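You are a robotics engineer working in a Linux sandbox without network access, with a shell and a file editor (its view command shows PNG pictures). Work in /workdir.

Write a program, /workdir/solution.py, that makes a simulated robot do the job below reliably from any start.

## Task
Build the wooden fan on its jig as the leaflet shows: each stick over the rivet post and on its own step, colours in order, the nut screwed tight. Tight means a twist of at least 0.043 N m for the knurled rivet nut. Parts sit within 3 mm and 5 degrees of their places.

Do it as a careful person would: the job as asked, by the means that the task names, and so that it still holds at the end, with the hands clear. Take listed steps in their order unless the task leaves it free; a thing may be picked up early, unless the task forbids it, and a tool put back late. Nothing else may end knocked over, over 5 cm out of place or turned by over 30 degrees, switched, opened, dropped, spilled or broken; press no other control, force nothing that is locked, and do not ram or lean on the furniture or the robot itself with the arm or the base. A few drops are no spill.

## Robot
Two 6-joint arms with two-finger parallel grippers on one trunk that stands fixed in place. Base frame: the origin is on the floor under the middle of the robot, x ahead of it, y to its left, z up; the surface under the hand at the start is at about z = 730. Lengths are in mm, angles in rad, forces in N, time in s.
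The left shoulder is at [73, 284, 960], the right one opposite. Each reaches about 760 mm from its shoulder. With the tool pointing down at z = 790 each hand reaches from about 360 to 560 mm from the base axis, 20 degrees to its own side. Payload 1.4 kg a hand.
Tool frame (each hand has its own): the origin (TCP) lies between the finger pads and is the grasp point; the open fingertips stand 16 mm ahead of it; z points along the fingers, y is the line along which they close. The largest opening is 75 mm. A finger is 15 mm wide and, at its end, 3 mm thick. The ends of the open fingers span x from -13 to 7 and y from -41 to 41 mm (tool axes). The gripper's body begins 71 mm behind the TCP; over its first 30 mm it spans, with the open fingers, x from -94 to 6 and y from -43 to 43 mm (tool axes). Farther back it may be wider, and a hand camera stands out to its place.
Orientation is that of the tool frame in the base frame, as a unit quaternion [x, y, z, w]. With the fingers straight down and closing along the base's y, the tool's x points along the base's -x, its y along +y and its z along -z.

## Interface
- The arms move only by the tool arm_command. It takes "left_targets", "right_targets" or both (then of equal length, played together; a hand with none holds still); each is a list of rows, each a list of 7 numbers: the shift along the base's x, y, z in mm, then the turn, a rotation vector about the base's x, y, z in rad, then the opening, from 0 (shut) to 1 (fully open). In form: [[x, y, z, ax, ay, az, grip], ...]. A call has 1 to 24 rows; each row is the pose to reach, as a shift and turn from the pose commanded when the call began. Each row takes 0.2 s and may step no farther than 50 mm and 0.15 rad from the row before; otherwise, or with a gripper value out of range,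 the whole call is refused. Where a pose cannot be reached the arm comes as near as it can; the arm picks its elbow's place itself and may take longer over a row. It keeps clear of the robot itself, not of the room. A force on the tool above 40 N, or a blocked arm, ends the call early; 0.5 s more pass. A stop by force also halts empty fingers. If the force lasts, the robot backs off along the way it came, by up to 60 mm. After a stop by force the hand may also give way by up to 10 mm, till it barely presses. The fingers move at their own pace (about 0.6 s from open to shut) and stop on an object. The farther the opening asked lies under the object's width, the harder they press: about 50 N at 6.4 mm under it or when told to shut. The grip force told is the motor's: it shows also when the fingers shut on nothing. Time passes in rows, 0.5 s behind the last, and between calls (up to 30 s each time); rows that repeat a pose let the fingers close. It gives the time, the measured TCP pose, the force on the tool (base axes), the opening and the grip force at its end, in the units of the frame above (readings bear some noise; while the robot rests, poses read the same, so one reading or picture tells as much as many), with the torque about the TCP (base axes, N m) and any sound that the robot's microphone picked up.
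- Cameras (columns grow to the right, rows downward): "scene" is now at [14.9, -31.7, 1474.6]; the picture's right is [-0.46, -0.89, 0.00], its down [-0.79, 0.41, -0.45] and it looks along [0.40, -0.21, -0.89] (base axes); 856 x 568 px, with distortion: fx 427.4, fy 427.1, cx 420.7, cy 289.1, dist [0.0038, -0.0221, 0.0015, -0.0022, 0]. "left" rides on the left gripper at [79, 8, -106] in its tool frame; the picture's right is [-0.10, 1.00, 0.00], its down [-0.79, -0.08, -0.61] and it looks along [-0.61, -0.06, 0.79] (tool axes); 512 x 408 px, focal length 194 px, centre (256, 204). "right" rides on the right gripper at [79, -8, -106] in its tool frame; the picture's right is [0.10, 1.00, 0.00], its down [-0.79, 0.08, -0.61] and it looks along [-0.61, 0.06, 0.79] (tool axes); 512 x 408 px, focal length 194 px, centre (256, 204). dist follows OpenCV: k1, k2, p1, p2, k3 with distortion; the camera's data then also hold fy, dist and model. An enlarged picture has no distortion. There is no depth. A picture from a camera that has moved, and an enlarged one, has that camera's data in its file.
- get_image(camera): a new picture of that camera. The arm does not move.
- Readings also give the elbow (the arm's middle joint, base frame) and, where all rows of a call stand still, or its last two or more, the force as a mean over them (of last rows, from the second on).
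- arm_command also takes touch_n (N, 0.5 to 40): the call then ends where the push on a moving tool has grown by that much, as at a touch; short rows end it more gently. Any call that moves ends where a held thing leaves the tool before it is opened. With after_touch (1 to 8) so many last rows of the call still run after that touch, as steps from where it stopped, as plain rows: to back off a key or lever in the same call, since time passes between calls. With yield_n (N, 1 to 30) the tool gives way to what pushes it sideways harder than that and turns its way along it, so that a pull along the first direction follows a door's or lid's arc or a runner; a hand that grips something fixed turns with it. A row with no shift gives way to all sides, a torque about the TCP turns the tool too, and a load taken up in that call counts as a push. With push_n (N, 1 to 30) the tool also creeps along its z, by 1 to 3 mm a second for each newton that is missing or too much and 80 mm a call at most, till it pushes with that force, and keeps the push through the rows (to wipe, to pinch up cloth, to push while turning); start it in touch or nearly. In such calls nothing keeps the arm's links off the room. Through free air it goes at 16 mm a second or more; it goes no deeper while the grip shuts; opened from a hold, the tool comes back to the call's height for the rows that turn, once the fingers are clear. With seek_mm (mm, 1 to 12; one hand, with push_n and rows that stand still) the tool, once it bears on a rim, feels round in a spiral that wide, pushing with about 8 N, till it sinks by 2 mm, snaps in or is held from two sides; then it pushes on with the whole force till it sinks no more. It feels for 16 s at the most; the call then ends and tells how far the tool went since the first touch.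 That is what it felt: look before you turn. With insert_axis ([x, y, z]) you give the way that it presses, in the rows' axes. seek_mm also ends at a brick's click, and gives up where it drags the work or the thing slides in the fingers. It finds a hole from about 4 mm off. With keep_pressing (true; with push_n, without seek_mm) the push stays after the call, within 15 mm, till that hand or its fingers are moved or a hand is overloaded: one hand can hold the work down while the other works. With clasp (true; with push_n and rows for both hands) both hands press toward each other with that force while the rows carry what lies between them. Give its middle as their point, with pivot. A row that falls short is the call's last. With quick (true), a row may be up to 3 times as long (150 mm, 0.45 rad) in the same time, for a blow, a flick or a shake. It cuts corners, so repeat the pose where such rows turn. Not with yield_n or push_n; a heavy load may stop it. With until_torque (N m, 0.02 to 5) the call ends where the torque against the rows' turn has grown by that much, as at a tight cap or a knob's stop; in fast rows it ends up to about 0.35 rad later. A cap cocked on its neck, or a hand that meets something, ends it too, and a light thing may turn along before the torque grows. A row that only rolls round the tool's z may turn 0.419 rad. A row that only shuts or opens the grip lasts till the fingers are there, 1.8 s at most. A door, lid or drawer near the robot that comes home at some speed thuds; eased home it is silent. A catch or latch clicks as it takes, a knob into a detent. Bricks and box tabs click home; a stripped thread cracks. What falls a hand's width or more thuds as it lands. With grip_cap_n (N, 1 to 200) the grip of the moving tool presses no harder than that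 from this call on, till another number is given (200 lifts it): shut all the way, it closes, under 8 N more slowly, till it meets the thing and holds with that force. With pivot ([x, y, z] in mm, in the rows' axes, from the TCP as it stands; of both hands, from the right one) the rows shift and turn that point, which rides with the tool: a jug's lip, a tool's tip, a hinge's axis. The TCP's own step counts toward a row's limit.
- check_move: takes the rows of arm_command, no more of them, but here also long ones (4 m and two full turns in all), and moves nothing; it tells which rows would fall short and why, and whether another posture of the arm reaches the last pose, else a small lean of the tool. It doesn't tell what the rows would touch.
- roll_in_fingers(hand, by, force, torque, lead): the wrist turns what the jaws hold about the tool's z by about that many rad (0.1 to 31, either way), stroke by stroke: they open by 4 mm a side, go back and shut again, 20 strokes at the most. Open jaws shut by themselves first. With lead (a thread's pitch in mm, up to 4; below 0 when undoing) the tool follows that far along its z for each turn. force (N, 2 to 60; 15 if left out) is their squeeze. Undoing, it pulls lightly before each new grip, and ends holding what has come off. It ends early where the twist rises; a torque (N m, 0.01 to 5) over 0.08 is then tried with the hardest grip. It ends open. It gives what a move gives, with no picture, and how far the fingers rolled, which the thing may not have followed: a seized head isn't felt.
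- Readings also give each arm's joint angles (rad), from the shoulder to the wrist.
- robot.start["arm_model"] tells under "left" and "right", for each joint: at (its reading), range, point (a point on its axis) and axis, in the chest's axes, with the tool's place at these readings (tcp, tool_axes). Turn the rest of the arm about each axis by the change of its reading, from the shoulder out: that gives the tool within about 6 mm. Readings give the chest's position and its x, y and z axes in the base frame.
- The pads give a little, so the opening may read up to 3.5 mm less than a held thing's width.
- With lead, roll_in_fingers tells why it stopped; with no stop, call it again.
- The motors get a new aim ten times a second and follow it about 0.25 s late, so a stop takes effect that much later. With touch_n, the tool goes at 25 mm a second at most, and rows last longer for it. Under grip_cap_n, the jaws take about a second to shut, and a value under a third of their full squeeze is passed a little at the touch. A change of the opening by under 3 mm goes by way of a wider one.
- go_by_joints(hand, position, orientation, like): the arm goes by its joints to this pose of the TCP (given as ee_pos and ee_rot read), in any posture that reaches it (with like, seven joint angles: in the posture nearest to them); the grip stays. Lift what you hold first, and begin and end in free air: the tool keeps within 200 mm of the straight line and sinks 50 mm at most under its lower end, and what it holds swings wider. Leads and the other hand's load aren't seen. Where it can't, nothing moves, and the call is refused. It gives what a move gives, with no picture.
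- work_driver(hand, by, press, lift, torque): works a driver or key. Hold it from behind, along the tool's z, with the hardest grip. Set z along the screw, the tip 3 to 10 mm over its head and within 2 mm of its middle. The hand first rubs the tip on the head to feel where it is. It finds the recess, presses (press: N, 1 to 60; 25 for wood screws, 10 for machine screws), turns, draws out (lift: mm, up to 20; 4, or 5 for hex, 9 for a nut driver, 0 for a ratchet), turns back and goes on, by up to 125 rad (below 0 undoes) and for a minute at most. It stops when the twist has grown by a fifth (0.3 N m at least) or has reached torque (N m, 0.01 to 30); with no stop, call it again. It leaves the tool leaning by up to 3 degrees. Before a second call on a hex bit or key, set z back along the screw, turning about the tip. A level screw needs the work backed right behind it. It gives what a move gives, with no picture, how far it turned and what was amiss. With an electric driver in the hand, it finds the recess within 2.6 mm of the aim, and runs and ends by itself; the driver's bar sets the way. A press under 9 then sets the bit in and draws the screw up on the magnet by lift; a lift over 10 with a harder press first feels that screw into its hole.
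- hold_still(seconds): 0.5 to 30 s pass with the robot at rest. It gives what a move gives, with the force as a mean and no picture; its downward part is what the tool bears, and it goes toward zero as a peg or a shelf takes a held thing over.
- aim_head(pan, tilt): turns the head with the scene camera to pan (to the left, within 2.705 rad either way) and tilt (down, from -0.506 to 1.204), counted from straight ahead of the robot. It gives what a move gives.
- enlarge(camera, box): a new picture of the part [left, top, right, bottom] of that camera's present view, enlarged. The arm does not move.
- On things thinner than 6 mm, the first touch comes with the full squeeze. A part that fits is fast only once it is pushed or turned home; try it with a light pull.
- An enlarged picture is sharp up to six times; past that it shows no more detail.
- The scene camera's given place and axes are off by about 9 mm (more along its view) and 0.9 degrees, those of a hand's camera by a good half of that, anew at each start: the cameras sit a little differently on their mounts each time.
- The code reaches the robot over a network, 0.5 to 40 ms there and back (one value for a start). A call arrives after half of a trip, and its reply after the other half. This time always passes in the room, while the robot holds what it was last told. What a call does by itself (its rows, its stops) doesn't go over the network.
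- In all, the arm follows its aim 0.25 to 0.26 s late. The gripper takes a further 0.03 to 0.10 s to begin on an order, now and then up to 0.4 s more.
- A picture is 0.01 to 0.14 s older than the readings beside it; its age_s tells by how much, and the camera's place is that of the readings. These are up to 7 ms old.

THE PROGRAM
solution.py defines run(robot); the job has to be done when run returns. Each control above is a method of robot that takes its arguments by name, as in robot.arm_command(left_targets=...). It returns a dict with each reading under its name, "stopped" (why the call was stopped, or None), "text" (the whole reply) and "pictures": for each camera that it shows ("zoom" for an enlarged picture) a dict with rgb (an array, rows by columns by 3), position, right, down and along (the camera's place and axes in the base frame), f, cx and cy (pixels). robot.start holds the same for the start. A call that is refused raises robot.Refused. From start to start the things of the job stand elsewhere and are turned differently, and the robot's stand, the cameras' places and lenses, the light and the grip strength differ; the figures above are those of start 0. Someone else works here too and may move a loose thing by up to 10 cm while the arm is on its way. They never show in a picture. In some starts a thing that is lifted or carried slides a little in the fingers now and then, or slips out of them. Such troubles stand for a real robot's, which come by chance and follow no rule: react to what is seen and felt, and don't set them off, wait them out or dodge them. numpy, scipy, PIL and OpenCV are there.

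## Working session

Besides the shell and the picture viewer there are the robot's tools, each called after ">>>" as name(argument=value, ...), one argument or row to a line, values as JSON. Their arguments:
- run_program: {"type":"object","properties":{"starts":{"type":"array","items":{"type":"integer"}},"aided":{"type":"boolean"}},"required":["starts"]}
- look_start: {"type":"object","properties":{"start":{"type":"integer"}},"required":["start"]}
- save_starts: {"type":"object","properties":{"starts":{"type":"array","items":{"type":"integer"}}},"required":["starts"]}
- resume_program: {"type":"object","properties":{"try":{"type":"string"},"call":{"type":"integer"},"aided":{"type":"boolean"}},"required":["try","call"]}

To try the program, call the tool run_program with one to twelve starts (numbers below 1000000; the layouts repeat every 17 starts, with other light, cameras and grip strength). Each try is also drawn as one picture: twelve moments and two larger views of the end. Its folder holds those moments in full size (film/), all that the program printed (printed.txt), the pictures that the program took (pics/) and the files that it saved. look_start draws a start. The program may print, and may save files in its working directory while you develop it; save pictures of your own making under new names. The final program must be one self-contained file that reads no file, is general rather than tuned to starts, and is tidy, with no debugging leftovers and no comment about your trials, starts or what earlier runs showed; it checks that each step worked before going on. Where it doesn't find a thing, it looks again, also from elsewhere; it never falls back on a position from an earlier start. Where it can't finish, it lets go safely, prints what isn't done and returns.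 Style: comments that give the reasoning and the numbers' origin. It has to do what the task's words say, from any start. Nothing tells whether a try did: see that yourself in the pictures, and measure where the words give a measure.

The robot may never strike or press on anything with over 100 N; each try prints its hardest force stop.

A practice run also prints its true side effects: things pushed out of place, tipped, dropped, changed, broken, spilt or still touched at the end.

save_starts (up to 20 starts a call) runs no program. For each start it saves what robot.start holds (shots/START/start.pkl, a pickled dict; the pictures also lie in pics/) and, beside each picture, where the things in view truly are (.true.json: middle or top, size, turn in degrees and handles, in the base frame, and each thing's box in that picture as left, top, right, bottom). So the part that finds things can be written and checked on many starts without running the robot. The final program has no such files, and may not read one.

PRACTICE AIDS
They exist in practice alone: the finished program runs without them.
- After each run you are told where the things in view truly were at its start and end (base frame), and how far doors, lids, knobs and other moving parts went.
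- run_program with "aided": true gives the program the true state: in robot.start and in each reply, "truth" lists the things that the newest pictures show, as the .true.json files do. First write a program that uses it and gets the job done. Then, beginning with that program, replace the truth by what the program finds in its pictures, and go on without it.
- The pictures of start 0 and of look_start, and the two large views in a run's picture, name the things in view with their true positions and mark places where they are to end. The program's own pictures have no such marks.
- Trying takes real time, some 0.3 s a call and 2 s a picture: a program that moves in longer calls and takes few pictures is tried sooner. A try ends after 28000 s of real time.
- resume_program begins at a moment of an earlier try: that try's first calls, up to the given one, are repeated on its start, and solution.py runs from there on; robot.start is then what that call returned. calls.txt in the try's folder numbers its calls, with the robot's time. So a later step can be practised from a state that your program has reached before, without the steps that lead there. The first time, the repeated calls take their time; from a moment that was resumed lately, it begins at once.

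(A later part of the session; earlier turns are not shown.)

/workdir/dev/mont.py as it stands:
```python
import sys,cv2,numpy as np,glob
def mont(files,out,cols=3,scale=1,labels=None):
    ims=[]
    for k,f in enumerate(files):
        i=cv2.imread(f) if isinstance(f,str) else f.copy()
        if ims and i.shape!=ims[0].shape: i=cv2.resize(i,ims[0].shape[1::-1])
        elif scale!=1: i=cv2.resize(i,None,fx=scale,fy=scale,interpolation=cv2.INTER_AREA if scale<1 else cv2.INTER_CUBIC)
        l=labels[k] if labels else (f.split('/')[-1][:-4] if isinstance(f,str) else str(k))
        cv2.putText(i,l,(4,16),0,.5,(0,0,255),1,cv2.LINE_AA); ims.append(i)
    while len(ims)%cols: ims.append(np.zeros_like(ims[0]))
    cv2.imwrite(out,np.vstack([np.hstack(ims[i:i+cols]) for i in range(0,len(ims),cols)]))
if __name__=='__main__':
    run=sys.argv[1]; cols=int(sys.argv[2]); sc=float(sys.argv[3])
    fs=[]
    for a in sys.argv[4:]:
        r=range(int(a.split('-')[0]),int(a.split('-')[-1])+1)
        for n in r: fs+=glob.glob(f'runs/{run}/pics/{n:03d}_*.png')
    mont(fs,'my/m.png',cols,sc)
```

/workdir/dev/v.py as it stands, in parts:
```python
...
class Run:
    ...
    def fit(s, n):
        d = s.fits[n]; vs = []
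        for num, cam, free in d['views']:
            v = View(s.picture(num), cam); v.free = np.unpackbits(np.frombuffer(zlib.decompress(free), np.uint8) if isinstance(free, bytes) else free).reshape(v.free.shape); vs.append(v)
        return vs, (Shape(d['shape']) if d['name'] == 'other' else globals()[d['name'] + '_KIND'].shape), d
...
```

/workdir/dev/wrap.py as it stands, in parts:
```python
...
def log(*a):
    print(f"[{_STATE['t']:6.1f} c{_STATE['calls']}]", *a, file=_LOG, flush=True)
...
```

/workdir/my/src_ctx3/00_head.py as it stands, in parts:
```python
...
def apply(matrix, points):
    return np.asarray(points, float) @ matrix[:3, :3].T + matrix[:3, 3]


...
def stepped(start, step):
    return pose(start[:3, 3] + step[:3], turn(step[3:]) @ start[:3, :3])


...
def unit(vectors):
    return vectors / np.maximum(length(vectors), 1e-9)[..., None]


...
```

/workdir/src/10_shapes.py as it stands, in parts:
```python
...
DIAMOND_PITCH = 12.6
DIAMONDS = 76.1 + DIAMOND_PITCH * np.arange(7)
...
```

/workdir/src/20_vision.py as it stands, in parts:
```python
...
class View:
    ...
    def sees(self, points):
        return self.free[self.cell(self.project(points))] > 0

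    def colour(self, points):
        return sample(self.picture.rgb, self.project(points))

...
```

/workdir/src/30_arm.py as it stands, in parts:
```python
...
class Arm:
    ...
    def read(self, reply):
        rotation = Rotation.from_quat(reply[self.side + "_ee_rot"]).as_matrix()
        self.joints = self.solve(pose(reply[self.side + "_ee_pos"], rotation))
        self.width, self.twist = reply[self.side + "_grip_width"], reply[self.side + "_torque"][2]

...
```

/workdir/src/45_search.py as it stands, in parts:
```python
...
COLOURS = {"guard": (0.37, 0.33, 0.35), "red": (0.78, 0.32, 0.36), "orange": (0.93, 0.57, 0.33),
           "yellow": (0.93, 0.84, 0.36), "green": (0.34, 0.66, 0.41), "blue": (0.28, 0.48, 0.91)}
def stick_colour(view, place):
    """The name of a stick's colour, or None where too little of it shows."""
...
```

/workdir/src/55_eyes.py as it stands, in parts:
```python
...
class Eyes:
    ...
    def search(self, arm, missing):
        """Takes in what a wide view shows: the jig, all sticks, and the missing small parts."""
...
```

```bash
cd /workdir; cat src/60_hands* src/70_job*
```

```text
# ------------------------------------------------------------------------------------------
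# Picking up and putting in place.
# ------------------------------------------------------------------------------------------

POST_TOP = POST_HEIGHT - SOCKET_DEPTH
# Where to aim, in mm off the measured place, when a part has not gone in at once.
NUDGES = 0.8 * np.array([0 * X, 0 * X, X, -X, Y, -Y, 0 * X, 2 * X, -2 * X, X + Y, -X - Y, X - Y, Y - X])
CLEAR = 55.0  # a lift that takes the fingertips from the plate to above the post
PAD_GIVE = 4.5  # the opening reads up to 3.5 mm under a held thing's width, and is noisy
# The nut goes down by its 1 mm pitch for six turns. Fingers that squeeze it with 18 N slip at
# some 0.16 N m: well over the 0.043 N m asked, and clear of the 0.07 N m that the wrist's own
# friction can show.
THREAD, SQUEEZE, TIGHT = 6.0, 18, 0.115


class Hands(Eyes):
    def lose(self, thing):
        self.world.forget(thing)
        raise Trouble(f"the {thing.name} is not where it was")

    def holds(self, arm, kind):
        return kind.width - PAD_GIVE < arm.width < kind.width + 3

    def pick(self, arm, thing, grip):
        kind = thing.kind
        arm.opening = kind.width + 19
        arm.travel(raised(thing.pose @ grip, 45), CRUISE)
        yaws = np.arange(-4, 5, 2) * DEGREE if kind.folds < 12 else (0.0,)
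        if not self.locate(arm, thing, self.close_up(arm, thing, 22), 8, yaws):
            self.lose(thing)
        # Over a floor, the fingers are lined up just above it and then set down on it.
        hover = kind.bottom - kind.ends + 2.5 if lies_flat(kind, thing.pose) else 0.0
        for _ in range(4):
            arm.settle(raised(thing.pose @ grip, hover))
            if not self.locate(arm, thing, self.close_up(arm, thing, 8), 3):
                self.lose(thing)
            miss = step_between(raised(thing.pose @ grip, hover), arm.place)
            if length(miss[:2]) < 2.0 and abs(miss[2]) < 1.0:
                break
        if hover:
            arm.sink(raised(thing.pose @ grip, hover - 5), 1.2)
        held = inverse(arm.place) @ thing.pose
        arm.set_fingers(0)
        if not self.holds(arm, kind):
            arm.set_fingers(kind.width + 19)
            self.lose(thing)
        held[1, 3] = 0  # the fingers have pushed it to their middle
        thing.came_from, thing.pose, thing.carrier, arm.held = thing.pose, held, arm, thing
        arm.move(raised(arm.place, 25))

    def aim(self, arm, goal):
        """The tool pose that brings the held thing to a pose on the jig."""
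        return self.jig.pose @ goal @ inverse(arm.held.pose)

    def miss(self, arm, goal):
        return step_between(self.jig.pose @ goal, arm.held.place)

    def see_jig(self, arm, radius=3.0):
        whole = arm.photograph(self.jig.bulk[0], 10)
        if not self.locate(arm, self.jig, whole, radius):
            self.lose(self.jig)
        return whole

    def see_held(self, arm, whole, shape=None):
        """Measures the part in the fingers, where it may have slid or tipped."""
        part = arm.held
        pictures = [self.close_up(arm, part, 14), whole]
        fit = self.measure(arm, part, pictures, doubt(1.5, 1.2, 1.5, 2), shape=shape)
        if fit.quality < (0.85 if part.kind.folds == 1 else 0.68):  # brass shows weak edges
            grasp = pose(apply(inverse(part.pose), (TIP - 3) * Z))
            fits = [self.measure(arm, part, pictures, doubt(4, 3, 3, 2), 12, shape=shape, start=grasp @ pose(
                rotation=turn(tilt * DEGREE * part.pose[1, :3])) @ inverse(grasp)) for tilt in range(-15, 16, 5)]
            fit = max(fit, *fits, key=lambda other: other.quality + 0.1 * (other is fit))
        if fit.quality < GOOD or not self.holds(arm, part.kind):
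            raise Trouble(f"the {part.name} is not seen in the fingers")
        part.pose = inverse(arm.place) @ fit.pose

    def see_post(self, arm):
        """Where the post's tip is on the jig, or None: it has half a millimetre of play in its socket."""
        post = self.fitted()[0]
        tip = end_of([SHAFT], POST_HEIGHT - 7, apply(inverse(post.place) @ arm.place, arm.mount[:3, 3]))
        picture = arm.photograph(apply(post.place, SHAFT), 6)
        fit = self.measure(arm, post, [picture], doubt(0.8, 0.1, 0.1, 0.1), 2.0, [arm.held], tip)
        return apply(inverse(self.jig.pose), fit.pose[:3, 3]) * [1, 1, 0] if fit.quality >= GOOD else None

    def arrive(self, arm, mouth):
        """Carries the part to just beyond its mouth, where both are in plain view."""
        arm.travel(raised(self.aim(arm, mouth), 16) @ pose(-16 * X), self.cruise(arm))
        self.see_held(arm, self.see_jig(arm, 8))

    def cruise(self, arm):
        """The post hangs lower from the fingers than the other parts."""
        return CRUISE + 25 * (arm.held.kind is POST_KIND)

    def line_up(self, arm, goal):
        for _ in range(4):
            arm.settle(self.aim(arm, goal))
            whole = self.see_jig(arm)
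            miss = self.miss(arm, goal)
            if length(miss[:2]) < 1.0 and abs(miss[2]) < 1.5 and abs(miss[5]) < 0.8 * DEGREE:
                break
        return whole

    def engage(self, arm, mouth, depth):
        """Lowers the part from its mouth by depth. The arm is soft, so one that misses rests lightly."""
        for nudge in NUDGES:
            self.line_up(arm, pose(nudge + 2 * Z) @ mouth)
            arm.sink(self.aim(arm, pose(nudge - (depth + 2) * Z) @ mouth), 1.2)
            self.see_held(arm, self.see_jig(arm), SUNK_POST if arm.held.kind is POST_KIND else None)
            miss = self.miss(arm, mouth)
            if miss[2] < -0.7 * depth and length(miss[:2]) < 2.5:
                return
        raise Trouble(f"the {arm.held.name} does not go in")

    def seat_post(self, arm, goal):
        mouth = raised(goal, SOCKET_DEPTH)
        self.arrive(arm, mouth)
        self.engage(arm, mouth, SOCKET_DEPTH)

    def over_post(self, arm, goal):
        """Brings the part to the post; gives the pose in which its underside meets the tip."""
        mouth = raised(goal, POST_TOP - arm.held.kind.bottom - goal[2, 3])
        self.arrive(arm, mouth)
        play = self.see_post(arm)
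        if play is None:
            raise Trouble("the post is not seen in its socket")
        return pose(play) @ mouth

    def thread(self, arm, goal):
        mouth = self.over_post(arm, goal)
        # The fingertips reach below the part, so it is let go where they are just clear.
        tips = apply(inverse(arm.held.pose), np.vstack(fingers(arm.width, 0, 0, 3)))
        drop = max(arm.held.kind.bottom - tips[:, 2].min(), 0) + 0.5
        way = mouth[2, 3] - goal[2, 3] - drop
        self.engage(arm, mouth, min(way, 8))
        arm.sink(self.aim(arm, raised(mouth, -way)))

    def start_nut(self, arm, goal):
        """The thread takes the nut at the first touch; lifting it then would pull the post out."""
        mouth = self.over_post(arm, goal)
        self.see_held(arm, self.line_up(arm, raised(mouth, 7)))
        self.line_up(arm, raised(mouth, 6))
        try:
            arm.sink(self.aim(arm, raised(mouth, -4)), 1.2)
            arm.move(self.aim(arm, raised(mouth, -3) @ level(yaw=-0.25)))
        except Trouble as trouble:
            print(trouble)

    def let_go(self, arm, place, carrier=None):
        part, arm.held = arm.held, None
        self.world.forget(part)  # so that the parts on the jig stay listed from the bottom up
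        self.world.put(part, place, doubt(4, 1, 0.3, 2))
        part.carrier = carrier
        arm.set_fingers(part.kind.width + 8)
        arm.move(raised(arm.place, CLEAR), 8)

    def lay_down(self, arm, spot):
        kind = arm.held.kind
        tool = raised(spot, max(kind.bottom - kind.ends, 0)) @ inverse(arm.held.pose)
        arm.travel(raised(tool, 25), self.cruise(arm))
        arm.settle(raised(tool, 3))
        arm.sink(raised(tool, -3), 1.2)
        self.let_go(arm, spot)

    def offset(self, arm, part):
        """How far a part on the jig lies from its place, as a step; None if it isn't seen there."""
        post, whole = self.fitted()[0], self.see_jig(arm)
        if part is post:
            play = self.see_post(arm)
            return None if play is None else np.r_[play, 0, 0, 0]
        pictures = [arm.photograph(apply(part.place, ring(12, 0)), 8), whole]
        stump = np.vstack([apply(post.place, ring(2.8, POST_HEIGHT)), apply(part.place, ring(2.8, 0))])
        views = self.views(arm, pictures, bodies=[] if part.kind is NUT_KIND else [stump])
        fit = best_fit(views, part.shape, part.place, doubt(0.6, 3, 0.5, 1.5), 4)
        return fit.step if fit.quality >= GOOD else None

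    def tighten(self, arm, nut, grip, first, last):
        """Turns the nut, stroke by stroke, till it is down and the fingers slip on it."""
        home, middle, slips = POST_TOP + NUT_HEIGHT - THREAD - 1.5, (first + last) / 2, 0
        arm.opening = NUT_KIND.width + 11
        arm.travel(raised(self.jig.pose @ level(nut.pose[2, 3] * Z, middle) @ grip, 30), CRUISE)
        self.see_jig(arm, 8)
        arm.settle(self.jig.pose @ level(nut.pose[2, 3] * Z, middle) @ grip)
        for _ in range(int(3 * THREAD * 2 * np.pi / (first - last))):
            step = self.offset(arm, nut)
            if step is None:
                self.lose(nut)
            nut.pose = raised(nut.pose, 0.5 * step[2])
            if slips >= 2 and nut.pose[2, 3] < home + 2:
                return arm.move(raised(arm.place, CLEAR), 8)
            axis = self.jig.pose @ level(nut.pose[2, 3] * Z)
            # A nut that binds while it is still high up is turned back once.
            start, end = (last, first) if slips >= 2 else (first, last)
            arm.swing(axis, grip, middle, start)
            arm.set_fingers(0, SQUEEZE)
            # A little push keeps the post down in its socket.
            arm.swing(raised(axis, -1.5), grip, start, end)
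            slips = slips + 1 if arm.twist > TIGHT and self.holds(arm, NUT_KIND) else 0
            arm.set_fingers(NUT_KIND.width + 11)
            arm.swing(axis, grip, end, middle)
        raise Trouble("the nut does not come tight")


# ------------------------------------------------------------------------------------------
# The job, in the leaflet's order.
# ------------------------------------------------------------------------------------------

HALF_FAN = ["guard", "red", "orange", "yellow", "green", "blue"]
# Where a hand goes to look round: its x, how far inward of its shoulder, its z, its yaw inward and
# its pitch (degrees). It goes outward only as far as the room is known to be free.
LOOKOUTS = [(330, 0, 975, 0, 12), (310, 170, 975, 20, 12), (270, 20, 960, 0, -15),
            (250, 240, 940, 0, -15), (270, -200, 960, -35, 0), (400, 90, 930, 0, 14),
            (380, 280, 920, 0, 14), (380, -150, 930, -30, 12), (300, 90, 900, -25, 0), (300, 200, 900, 45, 0)]
SETBACKS = 8  # for one part, before giving up


def leaflet():
    """The name of each part in turn, with the poses on the jig that all count as its place."""
    top = STEP_HEIGHTS[-1] - GUARD_KIND.bottom
    steps = [("post", -SOCKET_DEPTH, 0), ("washer", WASHER_HEIGHT, 0)]
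    steps += [(name, height - KINDS[name].bottom, angle)
              for name, height, angle in zip(HALF_FAN + HALF_FAN[::-1], STEP_HEIGHTS, STEP_ANGLES)]
    steps += [("washer", top + WASHER_HEIGHT, 0), ("nut", POST_TOP + NUT_HEIGHT - 1.5, 0)]
    return [(name, np.array([level(z * Z, yaw + more) for more in
                             np.linspace(0, 2 * np.pi, KINDS[name].folds, endpoint=False)]))
            for name, z, yaw in steps]


class Job(Hands):
    def __init__(self, robot):
        super().__init__(robot)
        self.steps, self.tight = leaflet(), False
        self.working, self.table = self.arms[0], None
        self.unchecked = None  # the arm that has just fitted a part, and its pose over the jig

    @property
    def to_do(self):
        return self.steps[len(self.fitted()):]

    def lacking(self, name):
        held = sum(bool(arm.held) and arm.held.name == name for arm in self.arms)
        return sum(other == name for other, _ in self.to_do) - held - len(self.loose(name))

    def missing(self):
        return {name for name in KINDS if self.lacking(name) > 0} | ({"jig"} - {
            thing.name for thing in self.world.things})

    def needed(self):
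        return {"jig", *(name for name, _ in self.to_do[:1])}

    def use(self, arm):
        if self.working is not arm:
            self.working.travel(self.working.rest, 900)
        self.working = arm

    def look_round(self, setbacks):
        """Looks from place to place till each arm knows its errors and nothing is missing."""
        lookouts = [(arm, *lookout) for pair in range(0, len(LOOKOUTS), 2) for arm in self.arms[::-1]
                    for lookout in LOOKOUTS[pair:pair + 2]]
        first, last = self.table is None, self.working
        if not first:  # what has gone missing is most likely near where the hand was at work
            lookouts.sort(key=lambda lookout: length((self.lookout(*lookout) - last.place)[:2, 3])
                          + 200 * (lookout[0] is not last))
        for count, (arm, *lookout) in enumerate(lookouts, 1):
            self.use(arm)
            arm.opening = 0 if arm.calibrated else OPENING
            # Each new round looks a little differently.
            arm.travel(self.lookout(arm, *lookout) @ level(yaw=0.25 * np.sin(setbacks)), 900)
            if not arm.calibrated:
                self.calibrate(arm)
            if arm.calibrated:
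                self.search(arm, self.missing())
            for name in COLOURS:
                if self.lacking(name) < 0:  # the one known nearest to the newest has been moved there
                    *older, newest = self.loose(name)
                    self.world.forget(min(older or [newest], key=lambda old: length((old.pose - newest.pose)[:3, 3])))
            if first and self.world.things:
                self.mark_out()
            if not self.missing() and all(arm.calibrated for arm in self.arms) and (count >= 4 or not first):
                break
        if self.missing() & self.needed() or first and self.missing():
            raise Trouble("not found: " + ", ".join(sorted(self.missing())))
        if first:
            self.table = self.mark_out()

    def lookout(self, arm, x, inward, z, yaw, pitch):
        inward = max(inward, min(130 - arm.room, 0))
        return hand([x, arm.base[1] - arm.sign * inward, z], -arm.sign * yaw * DEGREE, pitch * DEGREE)

    def mark_out(self):
        """The table reaches at least as far as the things on it, and so does the free room.

        Each arm is to rest folded up high, and turned as far outward as that room allows.
        """
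        corners = np.vstack([apply(*obstacle) for obstacle in self.obstacles()])[:, :2]
        for arm in self.arms:
            arm.room = np.max(arm.sign * (corners[:, 1] - arm.base[1]))
            # The folded hand stands 300 mm out from the swing axis.
            swing = arm.sign * np.arcsin(np.clip(arm.room / 300, 0, 0.85))
            arm.rest = hand(arm.base + turn(swing * Z) @ [200, 0, 30], swing)
        return corners.min(axis=0) - 15, corners.max(axis=0)

    def obstacles(self, but=None):
        return ([(thing.place, thing.kind.corners) for thing in self.world.things if thing is not but]
                + [(place, RACK) for place in self.racks])

    def plan_for(self, thing, goals):
        return plan(self.arms, thing, goals, self.jig.pose, self.obstacles(thing), self.table)

    def choose(self):
        """Of two like parts, takes the one that leaves the easier work for both."""
        name, goals = self.to_do[0]
        later = [goals for other, goals in self.to_do[1:] if other == name]
        choices = []
        for thing in self.loose(name):
            cost, *way = self.plan_for(thing, goals)
            cost += sum(min(self.plan_for(other, then)[0], 100) for then in later
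                        for other in self.loose(name) if other is not thing)
            choices.append((cost, thing, *way))
        return min(choices, key=lambda choice: choice[0])

    def fetch(self):
        cost, part, arm, grip, goal, direct = self.choose()
        if cost == np.inf:
            raise Trouble(f"neither arm can bring the {part.name} to its place")
        self.use(arm)
        self.pick(arm, part, grip)
        if direct:
            self.deliver(arm, goal)
        else:
            self.lay_down(arm, goal)

    def deliver(self, arm, goal):
        {POST_KIND: self.seat_post, NUT_KIND: self.start_nut}.get(arm.held.kind, self.thread)(arm, goal)
        self.unchecked = arm, inverse(self.jig.pose) @ raised(arm.place, CLEAR)
        self.let_go(arm, goal, self.jig)

    def put_aside(self, arm):
        """Lays the held part where it is easiest to take up again, else where it came from."""
        part = arm.held
        spots = free_spots(part.kind, self.obstacles(part), self.table)
        costs = (strain(arm, spots @ inverse(part.pose))
                 + np.min([taking(each, part.kind, spots).min(axis=-1) for each in self.arms], axis=0))
        self.lay_down(arm, spots[np.argmin(costs)] if np.isfinite(costs).any() else part.came_from)

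    def check(self, arm, above):
        """The last part must lie within the task's 3 mm and 5 degrees, with a margin."""
        self.use(arm)
        if length(step_between(self.jig.pose @ above, arm.place)[:3]) > 20:
            arm.travel(self.jig.pose @ above, CRUISE)
        part = self.fitted()[-1]
        step, self.unchecked = self.offset(arm, part), None
        if step is None or length(step[:2]) > 2.5 or abs(step[2]) > 3 or abs(step[5]) > 4 * DEGREE:
            self.lose(part)

    def advance(self, setbacks):
        """Does the next thing, whatever state the last one has left."""
        holding = next((arm for arm in self.arms if arm.held), None)
        if self.table is None or self.missing() & self.needed():
            self.look_round(setbacks)
        elif holding:
            self.use(holding)
            goals = self.to_do[0][1]
            costs = strain(holding, self.aim(holding, goals))
            if setbacks % 3 and costs.min() < 2 * HANDOVER:
                self.deliver(holding, goals[np.argmin(costs)])
            else:
                self.put_aside(holding)
        elif self.unchecked:
            self.check(*self.unchecked)
        elif self.to_do:
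            self.fetch()
        else:
            nut = self.fitted()[-1]
            arm, *stroke = best_stroke(self.arms, self.jig.pose @ level(nut.pose[2, 3] * Z))
            self.use(arm)
            self.tighten(arm, nut, *stroke)
            self.tight = True

    def withdraw(self):
        """After a setback: finds out whether the part is still held, and lifts the hand clear."""
        arm = self.working
        if arm.held:
            arm.set_fingers(0)
            if not self.holds(arm, arm.held.kind):
                self.world.forget(arm.held)
                arm.held = None
        if not arm.held:
            arm.set_fingers(min(arm.width + 8, OPENING))
        arm.move(raised(arm.place, max(CRUISE + 25 - arm.place[2, 3], 1)), 8)

    def work(self):
        setbacks, went_well = [0] * (len(self.steps) + 1), True
        while not self.tight and max(setbacks) <= SETBACKS:
            went_well = (went_well or self.attempt(self.withdraw)) and self.attempt(
                self.advance, setbacks[len(self.fitted())])
            setbacks[len(self.fitted())] += not went_well

    def attempt(self, action, *arguments):
        try:
            action(*arguments)
        except (Trouble, self.working.robot.Refused) as trouble:
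            print(f"Setback: {trouble}.")
            return False
        return True

    def leave(self, arm):
        """Sets down whatever the hand still holds, and takes it clear."""
        self.use(arm)
        self.withdraw()
        if arm.held:
            self.attempt(self.put_aside, arm)
        arm.travel(arm.rest, 900)


def run(robot):
    job = Job(robot)
    for arm in job.arms:
        job.attempt(arm.travel, arm.rest, 940)
    job.work()
    for arm in job.arms:
        if arm is job.working or arm.held:
            job.attempt(job.leave, arm)
    if not job.tight:
        print("Not done: " + ", ".join([f"fit the {name}" for name, _ in job.to_do] + ["tighten the nut."]))
```

```bash
cd /workdir; cat dev/wrap.py dev/v.py dev/lg.sh dev/build.sh dev/ed.py dev/seed.py
```

```text
# ================= development wrapper (not part of the final program) =================
import zlib, pickle, time, os, json, traceback
np.set_printoptions(precision=2, suppress=True, linewidth=200)
_LOG = open('log.txt', 'w'); _FITS = []; _PECKS = []; _STATE = dict(t=0.0, calls=0, pic=0)
def log(*a):
    print(f"[{_STATE['t']:6.1f} c{_STATE['calls']}]", *a, file=_LOG, flush=True)
def dg(s): return np.r_[s[:3], s[3:] / DEGREE]
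class _Robot:
    def __init__(s, r): s._r = r; s.start = r.start; s.Refused = r.Refused
    def __getattr__(s, n):
        if n.startswith('__'): raise AttributeError(n)
        def f(**kw):
            r = getattr(s._r, n)(**kw); _STATE['calls'] += 1; _STATE['t'] = r.get('time_s', _STATE['t']); _STATE['last'] = r if 'right_wrist_force' in r else _STATE.get('last')
            if n not in ('arm_command', 'enlarge', 'get_image') or r.get('stopped') or 'reach' in r['text'] or 'sound' in r['text'] or 'heard' in r['text'] or 'short' in r['text']:
                log('CALL', n, {k: v for k, v in kw.items() if 'targets' not in k}, ' | '.join(l for l in r['text'].split('\n') if not l.startswith(('left_', 'right_', 'chest', 'time_s', 'head'))))
            return r
        return f
def overlay(view, shape, place, label=''):
    im = (np.clip((view.picture.rgb[:, :, ::-1] / 255) ** .75 * 1.1, 0, 1) * 255).astype(np.uint8).copy()
    px = view.draw(shape, place)[1]; ok = view.free[view.cell(px)] > 0
    for u in px[ok]: cv2.circle(im, (int(round(u[0])), int(round(u[1]))), 0 if view.picture.focal < 300 else 1, (255, 0, 255), -1)
    cv2.putText(im, label, (4, 400), 0, .5, (0, 0, 255), 1, cv2.LINE_AA); return im
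_best_fit = best_fit
def best_fit(views, shape, place, prior, radius, yaws=(0.0,), *a, **kw):
    t = time.process_time(); fit = _best_fit(views, shape, place, prior, radius, yaws, *a, **kw); n = len(_FITS)
    name = {id(k.shape): s for s, k in globals().items() if isinstance(k, Kind)}.get(id(shape), 'other').replace('_KIND', '')
    log(f'  fit{n} {name} q={fit.quality:.2f} n={fit.count} r={radius:.0f}', dg(fit.step), f'{time.process_time() - t:.2f}s')
    _FITS.append(dict(name=name, shape=None if name != 'other' else shape.lines, place=place, prior=prior, radius=radius, yaws=yaws, step=fit.step, q=fit.quality,
                      views=[(v.picture.number, v.camera, zlib.compress(np.packbits(v.free).tobytes())) for v in views]))
    return fit
_pic_init = Picture.__init__
def _pi(s, data):
    _pic_init(s, data); s.number = _STATE['calls']
Picture.__init__ = _pi
def _traced(cls, name, after=None):
    f = getattr(cls, name)
    def g(s, *a, **kw):
        if not after: log(name, *[getattr(x, 'name', getattr(x, 'side', '')) for x in a])
        r = f(s, *a, **kw)
        if after: after(s, a, r)
        return r
    setattr(cls, name, g)
_traced(Arm, 'settle', lambda s, a, r: log('  settle miss(read)', dg(step_between(a[0], s.place)), 'dq', (s.joints - s.joints_for(a[0])) * 1e3, s.ways) or _PECKS.append((s.side, s.joints, s.solve(s.sent), s.joints_for(a[0]), s.ways, s.joints_for(raised(a[0], 20)))))
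_traced(Arm, 'sink', lambda s, a, r: log('  sink miss(read)', dg(step_between(a[0], s.place)), 'F', _STATE['last'][s.side + '_wrist_force']))
_traced(Arm, 'set_fingers', lambda s, a, r: log('  fingers', a[0], '->', s.width, _STATE['last'][s.side + '_gripper_force']))
_traced(World, 'learn', lambda s, a, r: log('    learn', a[1].name, a[1].pose[:3, 3], round(yaw_of(a[1].pose) / DEGREE, 1), 'off', a[0].offsets / DEGREE, 'left', dg(a[0].leftover)))
_trouble = Trouble.__init__
def _tr(s, *a):
    log('TROUBLE', *a); _STATE['lost'] = _STATE.get('lost', 0) + ('not found' in a[0]); _trouble(s, *a)
Trouble.__init__ = _tr
for _n in ('pick', 'let_go', 'arrive', 'engage', 'lay_down', 'start_nut', 'tighten'): _traced(Hands, _n)
for _n in ('look_round', 'withdraw', 'put_aside', 'leave'): _traced(Job, _n)
_traced(Hands, 'miss', lambda s, a, r: log('  MISS', dg(r)))
_traced(Hands, 'see_held', lambda s, a, r: log('  in hand', dg(step_between(DOWN, a[0].held.pose)), a[0].width))
_traced(Hands, 'see_post', lambda s, a, r: log('  post', r))
_traced(Hands, 'offset', lambda s, a, r: log('OFFSET', a[1].name, None if r is None else dg(r), a[1].pose[2, 3]))
_traced(Eyes, 'calibrate', lambda s, a, r: log('CAL', a[0].side, a[0].calibrated, a[0].mount[:3, 3]))
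_traced(Eyes, 'search', lambda s, a, r: log('SEARCHED', a[0].side, a[0].place[:3, 3], 'missing', sorted(s.missing()), [(t.name, t.pose[:3, 3].round().tolist()) for t in s.world.things if t.kind.folds > 1 and not t.carrier]))
_traced(Arm, 'swing', lambda s, a, r: log('  swing', round(a[2] / DEGREE), round(a[3] / DEGREE), 'twist', s.twist, 'w', s.width, 'F', _STATE['last'][s.side + '_wrist_force'], 'miss', dg(step_between(a[0] @ level(yaw=a[3]) @ a[1], s.place))))
_traced(Job, 'choose', lambda s, a, r: log('PLAN', len(s.to_do), f'{r[0]:.1f}', r[1].name, r[1].pose[:3, 3], r[2].side, dg(step_between(DOWN, r[3]))[3:], r[4][:3, 3], round(yaw_of(r[4]) / DEGREE), r[5]))
_advance = Job.advance
def _adv(s, n):
    if _STATE.get('lost', 0) >= 2: raise KeyboardInterrupt
    checkpoint(s, f'fitted {len(s.fitted())} setbacks {n}'); _advance(s, n)
Job.advance = _adv
_panorama = Arm.panorama
def _pano(s):
    p = _panorama(s); cv2.imwrite(f'pano{p.number}.jpg', np.clip(p.rgb[:, :, ::-1], 0, 255).astype(np.uint8), [cv2.IMWRITE_JPEG_QUALITY, 96])
    json.dump(dict(f=float(p.focal), cx=float(p.centre[0] + .5), cy=float(p.centre[1] + .5)), open(f'pano{p.number}.json', 'w')); return p
Arm.panorama = _pano
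class _Pickler(pickle.Pickler):
    def persistent_id(s, o):
        if isinstance(o, _Robot): return 'robot'
        if isinstance(o, Picture): return 'lens'
        if isinstance(o, (Kind, Shape)):
            for n, k in globals().items():
                if n.endswith('_KIND') and (k is o or k.shape is o): return n + ('' if k is o else '.shape')
        if isinstance(o, type) and o.__name__ in ('Job', 'Arm', 'World', 'Thing'): return o.__name__
def checkpoint(job, tag=''):
    _Pickler(open(f"ck_{_STATE['calls']}.pkl", 'wb')).dump(job); log('CHECKPOINT', tag)
def restore(robot, path):
    class U(pickle.Unpickler):
        def persistent_load(s, n):
            if n == 'lens': return Picture(pickle.load(open('/workdir/shots/0/start.pkl', 'rb'))['pictures']['right'])
            return robot if n == 'robot' else eval(n)
    _STATE['calls'] = int(path.split('_')[-1][:-4]); return U(open(path, 'rb')).load()
_run = globals().get('run')
def run(robot):
    try: (globals().get('main') or _run)(_Robot(robot))
    except KeyboardInterrupt: print('dev stop')
    except Exception: log(traceback.format_exc()); print(traceback.format_exc()[-150:])
    finally: pickle.dump(_FITS, open('fits.pkl', 'wb')); pickle.dump(_PECKS, open('pecks.pkl', 'wb'))
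"""viewer: v.py RUN cols scale items...   items: c43 (picture of call 43), c40-50, f12 (fit overlay), f12-15"""
import zlib, sys, glob, json, pickle, re, os
sys.path.insert(0, '/workdir/dev')
from mont import mont
exec(''.join(open(f).read() for f in sorted(glob.glob('/workdir/src/*.py'))))
np.set_printoptions(precision=2, suppress=True, linewidth=200)
src = open('/workdir/dev/wrap.py').read(); exec(src[src.index('def overlay'):src.index('_best_fit =')]); exec(src[src.index('def dg'):src.index('class _Robot')])
class Run:
    def __init__(s, name):
        s.dir = glob.glob(f'/workdir/runs/{name}')[0]
        s.fits = pickle.load(open(s.dir + '/fits.pkl', 'rb')) if os.path.exists(s.dir + '/fits.pkl') else []
        fs = sorted(glob.glob(s.dir + '/pics/*zoom.png'), key=lambda f: int(f.split('/')[-1].split('_')[0]))
        calls = [int(l.split()[0].rstrip(':.')) for l in open(s.dir + '/calls.txt') if 'enlarge' in l]
        s.files = dict(zip(calls[::-1], fs[::-1]))
        s.files.update({int(f.split('pano')[-1][:-4]): f for f in glob.glob(s.dir + '/pano*.jpg')})
    def picture(s, call):
        f = s.files[call]; d = json.load(open(f[:-4] + '.json')); d['rgb'] = cv2.imread(f)[:, :, ::-1].copy(); return Picture(d)
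    def fit(s, n):
        d = s.fits[n]; vs = []
        for num, cam, free in d['views']:
            v = View(s.picture(num), cam); v.free = np.unpackbits(np.frombuffer(zlib.decompress(free), np.uint8) if isinstance(free, bytes) else free).reshape(v.free.shape); vs.append(v)
        return vs, (Shape(d['shape']) if d['name'] == 'other' else globals()[d['name'] + '_KIND'].shape), d
if __name__ == '__main__':
    ims, lab = [], []; r = Run(sys.argv[1])
    for a in sys.argv[4:]:
        if a[0] not in 'cf': r = Run(a); continue
        lo, hi = int(a[1:].split('-')[0]), int(a[1:].split('-')[-1])
        for n in range(lo, hi + 1):
            if a[0] == 'c':
                if n in r.files: ims.append((np.clip((cv2.imread(r.files[n]) / 255) ** .75 * 1.1, 0, 1) * 255).astype(np.uint8)); lab.append(f'c{n}')
            elif n < len(r.fits):
                vs, sh, d = r.fit(n); ims.append(overlay(vs[0], sh, stepped(d['place'], d['step']), f"{d['name']} q={d['q']:.2f}")); lab.append(f"f{n} c{d['views'][0][0]}")
    mont(ims, '/workdir/my/m.png', int(sys.argv[2]), float(sys.argv[3]), lab)
#!/bin/bash
# lg.sh RUN from_call to_call [extra grep -v pattern]
awk -v a=$2 -v b=$3 '{ if (match($0,/ c[0-9]+\]/)) { c=substr($0,RSTART+2,RLENGTH-3)+0 } if (c>=a && c<=b) print }' /workdir/runs/$1/log.txt | grep -v -e learn -e CHECKPOINT -e "${4:-zzzz}" | sed -e 's/ dq \[.*//' -e 's/ [0-9.]*s$//' -e 's/  */ /g' -e 's/^\[ *[0-9.]* /[/' | cut -c1-170
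#!/bin/bash
# build.sh [dev files...]: no args = clean build
cd /workdir; cat src/*.py > solution.py; for f in "$@"; do cat dev/$f.py >> solution.py; done; python3 -m py_compile solution.py
def sub(path, a, b, n=1):
    path='/workdir/'+path; s=open(path).read(); assert a in s, (path,a); open(path,'w').write(s.replace(a,b,n))
def between(path, a, b, new):
    path='/workdir/'+path; s=open(path).read(); i=s.index(a); j=s.index(b,i) if b else len(s); open(path,'w').write(s[:i]+new+s[j:])

NUTS = {0: (207, -411), 2: (457, -437), 3: (178, -205), 6: (535, -160), 7: (369, -272), 9: (640, -270), 10: (330, -264), 13: (322, -88), 11: (305, -735)}
def seed(job, layout):
    things = [(n, p) for n, p in pickle.load(open('/workdir/my/layouts.pkl', 'rb'))[layout] if n != 'nut']
    if layout in NUTS: things.append(('nut', level([*NUTS[layout], 744])))
    for name, place in things:
        t = job.jig if name == 'jig' else Thing(name, KINDS[name])
        job.world.put(t, place, doubt(3, .3, .1, 1.5))
        if name in COLOURS: job.racks.append(place)
    job.table = job.mark_out()
```

```bash
cd /workdir; for s in 119 120 121 122 123 124 125 126 127 130; do echo "== $s (layout $((s%17)))"; grep -e TROUBLE -e CALL runs/027_start$s/log.txt | cut -c1-170 | head -24; tail -1 runs/027_start$s/log.txt | cut -c1-60; done
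```

```text
== 119 (layout 0)
[ 161.6 c155] CALL arm_command {} left joints allow a turn about the tool's z of: [1.047, -3.142] | stops so far: 1, the hardest at 40 N | stopped in row 8 (left hand): t
[ 161.6 c155] TROUBLE the left arm fell short: stopped in row 8 (left hand): the force on the tool passed its limit at 40 N (the readings are from after the stop); the co
[ 193.5 c172] TROUBLE the jig is not where it was
[ 223.8 c220] TROUBLE the jig is not where it was
[ 307.3 c277] TROUBLE the orange is not where it was
[ 326.2 c297] TROUBLE the orange is not where it was
[ 343.3 c317] TROUBLE the orange is not where it was
[ 361.1 c337] TROUBLE the orange is not where it was
[ 379.6 c357] TROUBLE the orange is not where it was
[ 398.0 c377] TROUBLE the orange is not where it was
[ 416.1 c397] TROUBLE the orange is not where it was
[ 433.5 c417] TROUBLE the orange is not where it was
[ 451.0 c437] TROUBLE the orange is not where it was
[ 452.2 c438]   fingers 38.0 -> 37.6 0.0
== 120 (layout 1)
[ 224.3 c188] TROUBLE the orange is not where it was
[ 242.6 c208] TROUBLE the orange is not where it was
[ 540.9 c413] TROUBLE the orange is not where it was
[ 560.1 c433] TROUBLE the orange is not where it was
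[ 579.2 c453] TROUBLE the orange is not where it was
[ 599.2 c473] TROUBLE the orange is not where it was
[1064.8 c740]   fingers 36.6 -> 36.6 0.1
== 121 (layout 2)
[ 165.3 c152] TROUBLE the post does not go in
[ 687.2 c482] TROUBLE the orange is not where it was
[ 703.0 c502] TROUBLE the orange is not where it was
[ 718.6 c522] TROUBLE the orange is not where it was
[ 734.8 c542] TROUBLE the orange is not where it was
[ 751.6 c562] TROUBLE the orange is not where it was
[ 768.7 c582] TROUBLE the orange is not where it was
[ 785.0 c602] TROUBLE the orange is not where it was
[ 801.1 c622] TROUBLE the orange is not where it was
[ 816.9 c642] TROUBLE the orange is not where it was
[ 818.0 c643]   fingers 37.9 -> 38.1 0.0
== 122 (layout 3)
[ 436.9 c346] TROUBLE the post is not seen in its socket
[ 440.9 c352] TROUBLE the post is not seen in its socket
[ 445.0 c358] TROUBLE the post is not seen in its socket
[ 545.9 c412] TROUBLE the post is not seen in its socket
[ 550.0 c418] TROUBLE the post is not seen in its socket
[ 553.8 c424] TROUBLE the post is not seen in its socket
[ 813.0 c604] TROUBLE the guard is not where it was
[ 873.1 c681] TROUBLE the post is not seen in its socket
[ 877.2 c687] TROUBLE the post is not seen in its socket
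[ 918.5 c711] TROUBLE the post is not seen in its socket
[ 922.8 c717] TROUBLE the post is not seen in its socket
[ 927.1 c723] TROUBLE the post is not seen in its socket
[ 960.4 c743] TROUBLE the post is not seen in its socket
[ 964.9 c749] TROUBLE the post is not seen in its socket
[ 969.0 c755] TROUBLE the post is not seen in its socket
[ 983.0 c761]   fingers 19.0 -> 18.4 0.1
== 123 (layout 4)
[ 152.5 c148] TROUBLE the post is not seen in its socket
[ 156.7 c154] TROUBLE the post is not seen in its socket
[ 160.7 c160] TROUBLE the post is not seen in its socket
[ 298.9 c232] TROUBLE the orange is not where it was
[ 320.3 c252] TROUBLE the orange is not where it was
[ 341.4 c272] TROUBLE the orange is not where it was
[ 363.6 c292] TROUBLE the orange is not where it was
[ 386.6 c313] TROUBLE the orange is not where it was
[ 410.4 c335] TROUBLE the orange is not where it was
[ 432.7 c355] TROUBLE the orange is not where it was
[ 454.0 c375] TROUBLE the orange is not where it was
[ 474.8 c395] TROUBLE the orange is not where it was
[ 475.8 c396]   fingers 38.0 -> 38.0 0.0
== 124 (layout 5)
[ 211.5 c175] TROUBLE the orange is not where it was
[ 232.4 c195] TROUBLE the orange is not where it was
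[ 253.1 c215] TROUBLE the orange is not where it was
[ 275.1 c235] TROUBLE the orange is not where it was
[ 299.3 c257] TROUBLE the orange is not where it was
[ 323.8 c279] TROUBLE the orange is not where it was
[ 346.6 c300] TROUBLE the orange is not where it was
[ 367.7 c320] TROUBLE the orange is not where it was
[ 388.7 c340] TROUBLE the orange is not where it was
[ 389.7 c341]   fingers 37.9 -> 38.0 0.0
== 125 (layout 6)
[ 299.6 c219] CALL arm_command {} right joints allow a turn about the tool's z of: [1.047, -3.142] | heard: thud | stopped in row 18 (right hand): the held thing left the
[ 299.6 c219] TROUBLE the right arm fell short: stopped in row 18 (right hand): the held thing left the tool; the commanded pose is now the measured one
[ 639.0 c426] TROUBLE the orange does not go in
[ 944.3 c606] CALL arm_command {} right joints allow a turn about the tool's z of: [0.698, -3.491] | heard: thud | stopped in row 11 (right hand): the held thing left the
[ 944.3 c606] TROUBLE the right arm fell short: stopped in row 11 (right hand): the held thing left the tool; the commanded pose is now the measured one
[1229.6 c784] TROUBLE the green does not go in
[1468.1 c933] TROUBLE the green does not go in
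[1588.1 c1001] TROUBLE the green is not seen in the fingers
[1629.3 c1028] TROUBLE the jig is not where it was
[1643.8 c1046] TROUBLE the jig is not where it was
[1771.1 c1129] TROUBLE the green is not seen in the fingers
[1795.6 c1146] TROUBLE the green is not seen in the fingers
[1823.6 c1165] TROUBLE the jig is not where it was
[1843.2 c1171]   fingers 19.0 -> 19.2 0.1
== 126 (layout 7)
[ 727.5 c521] TROUBLE the nut is not where it was
[1168.4 c761] CALL arm_command {} right joints allow a turn about the tool's z of: [1.92, -2.269] | stopped in row 19 (right hand): the held thing left the tool; the comm
[1168.4 c761] TROUBLE the right arm fell short: stopped in row 19 (right hand): the held thing left the tool; the commanded pose is now the measured one
[1186.2 c771] CALL arm_command {} right joints allow a turn about the tool's z of: [2.094, -1.92] | stopped in row 14 (right hand): the held thing left the tool; the comm
[1186.2 c771] TROUBLE the right arm fell short: stopped in row 14 (right hand): the held thing left the tool; the commanded pose is now the measured one
[1206.4 c781] CALL arm_command {} right joints allow a turn about the tool's z of: [0.873, -3.316] | stopped in row 24 (right hand): the held thing left the tool; the com
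[1206.4 c781] TROUBLE the right arm fell short: stopped in row 24 (right hand): the held thing left the tool; the commanded pose is now the measured one
[1225.6 c791] CALL arm_command {} right joints allow a turn about the tool's z of: [2.094, -2.094] | stopped in row 15 (right hand): the held thing left the tool; the com
[1225.6 c791] TROUBLE the right arm fell short: stopped in row 15 (right hand): the held thing left the tool; the commanded pose is now the measured one
[1278.8 c817] CALL arm_command {} right joints allow a turn about the tool's z of: [2.094, -2.094] | stopped in row 15 (right hand): the held thing left the tool; the com
[1278.8 c817] TROUBLE the right arm fell short: stopped in row 15 (right hand): the held thing left the tool; the commanded pose is now the measured one
[1326.8 c842]   fingers 36.9 -> 37.1 0.0
== 127 (layout 8)
[ 168.5 c165] TROUBLE the post is not seen in its socket
[ 172.9 c171] TROUBLE the post is not seen in its socket
[ 177.1 c177] TROUBLE the post is not seen in its socket
[ 295.5 c244] TROUBLE the orange is not where it was
[ 315.8 c264] TROUBLE the orange is not where it was
[ 336.3 c284] TROUBLE the orange is not where it was
[ 358.1 c304] TROUBLE the orange is not where it was
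[ 381.5 c326] TROUBLE the orange is not where it was
[ 405.0 c348] TROUBLE the orange is not where it was
[ 428.0 c369] TROUBLE the orange is not where it was
[ 448.5 c389] TROUBLE the orange is not where it was
[ 469.0 c409] TROUBLE the orange is not where it was
[ 470.2 c410]   fingers 37.9 -> 38.0 0.2
== 130 (layout 11)
[ 242.9 c230] TROUBLE the jig is not where it was
[ 257.4 c250] TROUBLE the post is not seen in its socket
[ 262.7 c256] TROUBLE the post is not seen in its socket
[ 315.0 c279] TROUBLE the post is not seen in its socket
[ 319.4 c283] TROUBLE the jig is not where it was
[ 341.0 c319] TROUBLE the post is not seen in its socket
[ 389.5 c340] TROUBLE the post is not seen in its socket
[ 393.9 c346] TROUBLE the post is not seen in its socket
[ 398.6 c352] TROUBLE the post is not seen in its socket
[ 422.4 c360]   fingers 19.0 -> 18.8 0.1
```

```bash
cd /workdir; dev/lg.sh 027_start124 165 200 | head -50
```

```text
[c165] fit133 STICK q=0.94 n=185 r=3 [ 0.03 -0.13 0.38 -0.02 0.2 0.14]
[c165] in hand [36.65 -0.17 16.48 -0.18 -8.1 -0.38] 10.8
[c165] MISS [ -0.16 0.33 -10.89 0.29 0.23 0.12]
[c166] sink miss(read) [0.8 0.01 1.34 0.18 0.18 0.13] F [-0.4, -1.1, 1.3]
[c166] let_go left jig
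[c167] fingers 19.0 -> 18.9 0.0
[c169] fit134 JIG q=0.94 n=221 r=6 [-0.9 -0.27 2.58 -0.03 0.08 -0.12]
[c170] fit135 STICK q=0.98 n=245 r=4 [-0.41 -0.55 0.63 0.09 -0.09 0.16]
[c170] OFFSET red [-0.41 -0.55 0.63 0.09 -0.09 0.16] 9.7
[c170] PLAN 12 5.5 orange [375.1 411.66 749.82] left [-4.99 7.99 -0.35] [ 0. 0. 11.9] 44 True
[c170] pick left orange 
[c173] fit136 STICK q=1.00 n=283 r=17 [-1.4 5.92 0.86 0.58 0.05 0.47]
[c174] settle miss(read) [ 0.08 0.3 -0.31 -0.23 0.32 0.17]
[c175] fit137 STICK q=1.00 n=238 r=7 [-1.16 0.28 -0.83 0.15 -0.14 0.03]
[c175] TROUBLE the orange is not where it was
[c175] withdraw
[c176] fingers 37.9 -> 37.7 0.0
[c177] look_round 
[c191] fit138 STICK q=0.99 n=283 r=4 [ 0.05 -0.08 1.06 0.04 2.18 -0.14]
[c191] fit139 STICK q=0.99 n=283 r=4 [-0.48 -0.17 0.67 -0.01 0.18 -0.02]
[c191] fit140 STICK q=0.87 n=259 r=4 [-2.77 1.52 2.53 -1.27 0.61 -1.65]
[c191] fit141 STICK q=0.97 n=253 r=4 [-5.37 4.29 5.78 -0.58 1.11 -1.44]
[c191] SEARCHED left [374.06 310.14 923.34] missing [] [('nut', [355.0, -124.0, 746.0]), ('washer', [328.0, 386.0, 745.0])]
[c191] PLAN 12 5.7 orange [373.79 411.93 750.03] left [-4.99 7.99 -0.35] [ 0. 0. 11.9] 44 True
[c191] pick left orange 
[c193] fit142 STICK q=1.00 n=283 r=16 [-1.06 5.32 0.06 0.53 0.04 0.37]
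[c194] settle miss(read) [-0.35 0.56 -0.11 -0.2 0.26 0.03]
[c195] fit143 STICK q=1.00 n=238 r=7 [-1.1 0.94 -0.58 0.11 -0.1 -0.03]
[c195] TROUBLE the orange is not where it was
[c195] withdraw
[c196] fingers 37.9 -> 38.0 0.1
[c197] look_round 
```

```bash
cd /workdir; python3 dev/v.py 027_start124 2 1 f136-137; cat > my/c1.py <<'E'
import sys; sys.argv=['x']; exec(open('/workdir/dev/v.py').read().split("if __name__")[0])
r=Run('027_start124')
for n in (136,137):
    vs,sh,d=r.fit(n); p=stepped(d['place'],d['step']); v=vs[0]
    cream, plain = (apply(p, np.outer(xs, X)) for xs in (DIAMONDS, DIAMONDS - DIAMOND_PITCH / 2))
    print(v.colour(cream).round(), v.colour(plain).round(), v.sees(cream), stick_colour(v,p))
E
python3 my/c1.py
```

```text
[[198. 199. 178.]
 [198. 199. 179.]
 [200. 202. 181.]
 [200. 202. 183.]
 [203. 206. 188.]
 [206. 209. 192.]
 [206. 210. 193.]] [[183. 116.  67.]
 [183. 117.  73.]
 [184. 120.  78.]
 [185. 123.  84.]
 [189. 128.  91.]
 [189. 131.  96.]
 [192. 136. 102.]] [ True  True  True  True  True  True  True] orange
[[163. 165. 152.]
 [177. 180. 167.]
 [195. 199. 186.]
 [201. 205. 193.]
 [204. 210. 198.]
 [206. 211. 201.]
 [237. 242. 235.]] [[124.  84.  65.]
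 [153. 105.  84.]
 [169. 122. 101.]
 [182. 135. 114.]
 [188. 143. 123.]
 [192. 147. 128.]
 [195. 150. 134.]] [ True  True  True  True  True  True False] red
```

View /workdir/my/m.png

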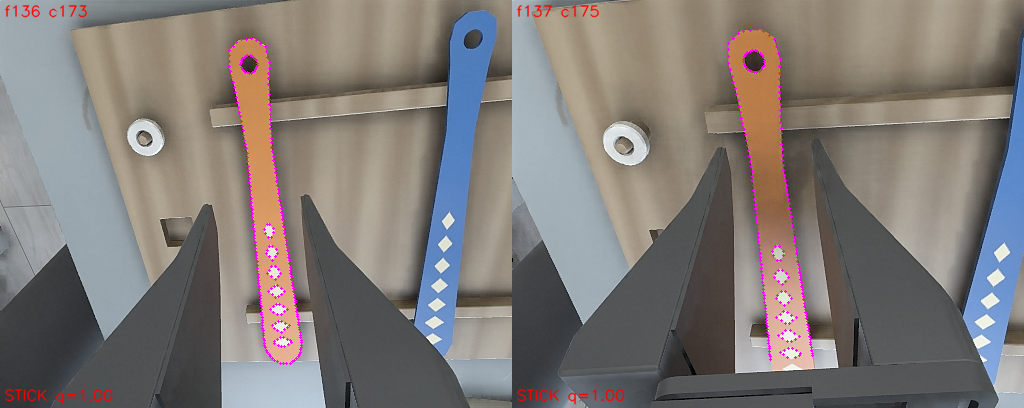

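```bash
cd /workdir; cat > my/c2.py <<'E'
import sys; sys.argv=['x']; exec(open('/workdir/dev/v.py').read().split("if __name__")[0])
out=[]
for dname in sorted(glob.glob('/workdir/runs/027_*'))+sorted(glob.glob('/workdir/runs/026_*')):
    r=Run(dname.split('/')[-1]); L=open(dname+'/log.txt').read().split('\n'); cur=None; mode=None; cnt={}
    for i,l in enumerate(L):
        m=re.search(r'\] (pick|arrive|let_go|look_round|withdraw) ?(\w*) ?(\w*)',l)
        if m:
            mode=m[1]; k=0
            if mode=='pick': cur=m[3]
        m=re.search(r'fit(\d+) (STICK|GUARD) q=([\d.]+)',l)
        if not m or float(m[3])<.85 or int(m[1])>=len(r.fits): continue
        name=cur
        if mode=='look_round':
            mm=re.search(r'learn (\w+)',L[i+1]); name=mm[1] if mm else None
        if name not in COLOURS: continue
        tag=mode+(str(min(k,1)) if mode=='pick' else ''); k+=1
        cnt[tag,name]=cnt.get((tag,name),0)+1
        if cnt[tag,name]>4: continue
        vs,sh,d=r.fit(int(m[1])); p=stepped(d['place'],d['step']); v=vs[-1]
        cream, plain = (apply(p, np.outer(xs, X)) for xs in (DIAMONDS, DIAMONDS - DIAMOND_PITCH / 2))
        seen=v.sees(cream)&v.sees(plain)
        if seen.sum()<3: continue
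        out.append((dname[-12:],int(m[1]),tag,name,v.colour(cream[seen]),v.colour(plain[seen]),unit(v.eye-cream[seen])[:,2]))
pickle.dump(out,open('/workdir/my/colours.pkl','wb')); print(len(out))
E
time python3 my/c2.py
```

```text
843
real	0m22.424s
user	0m19.264s
sys	0m0.972s
```

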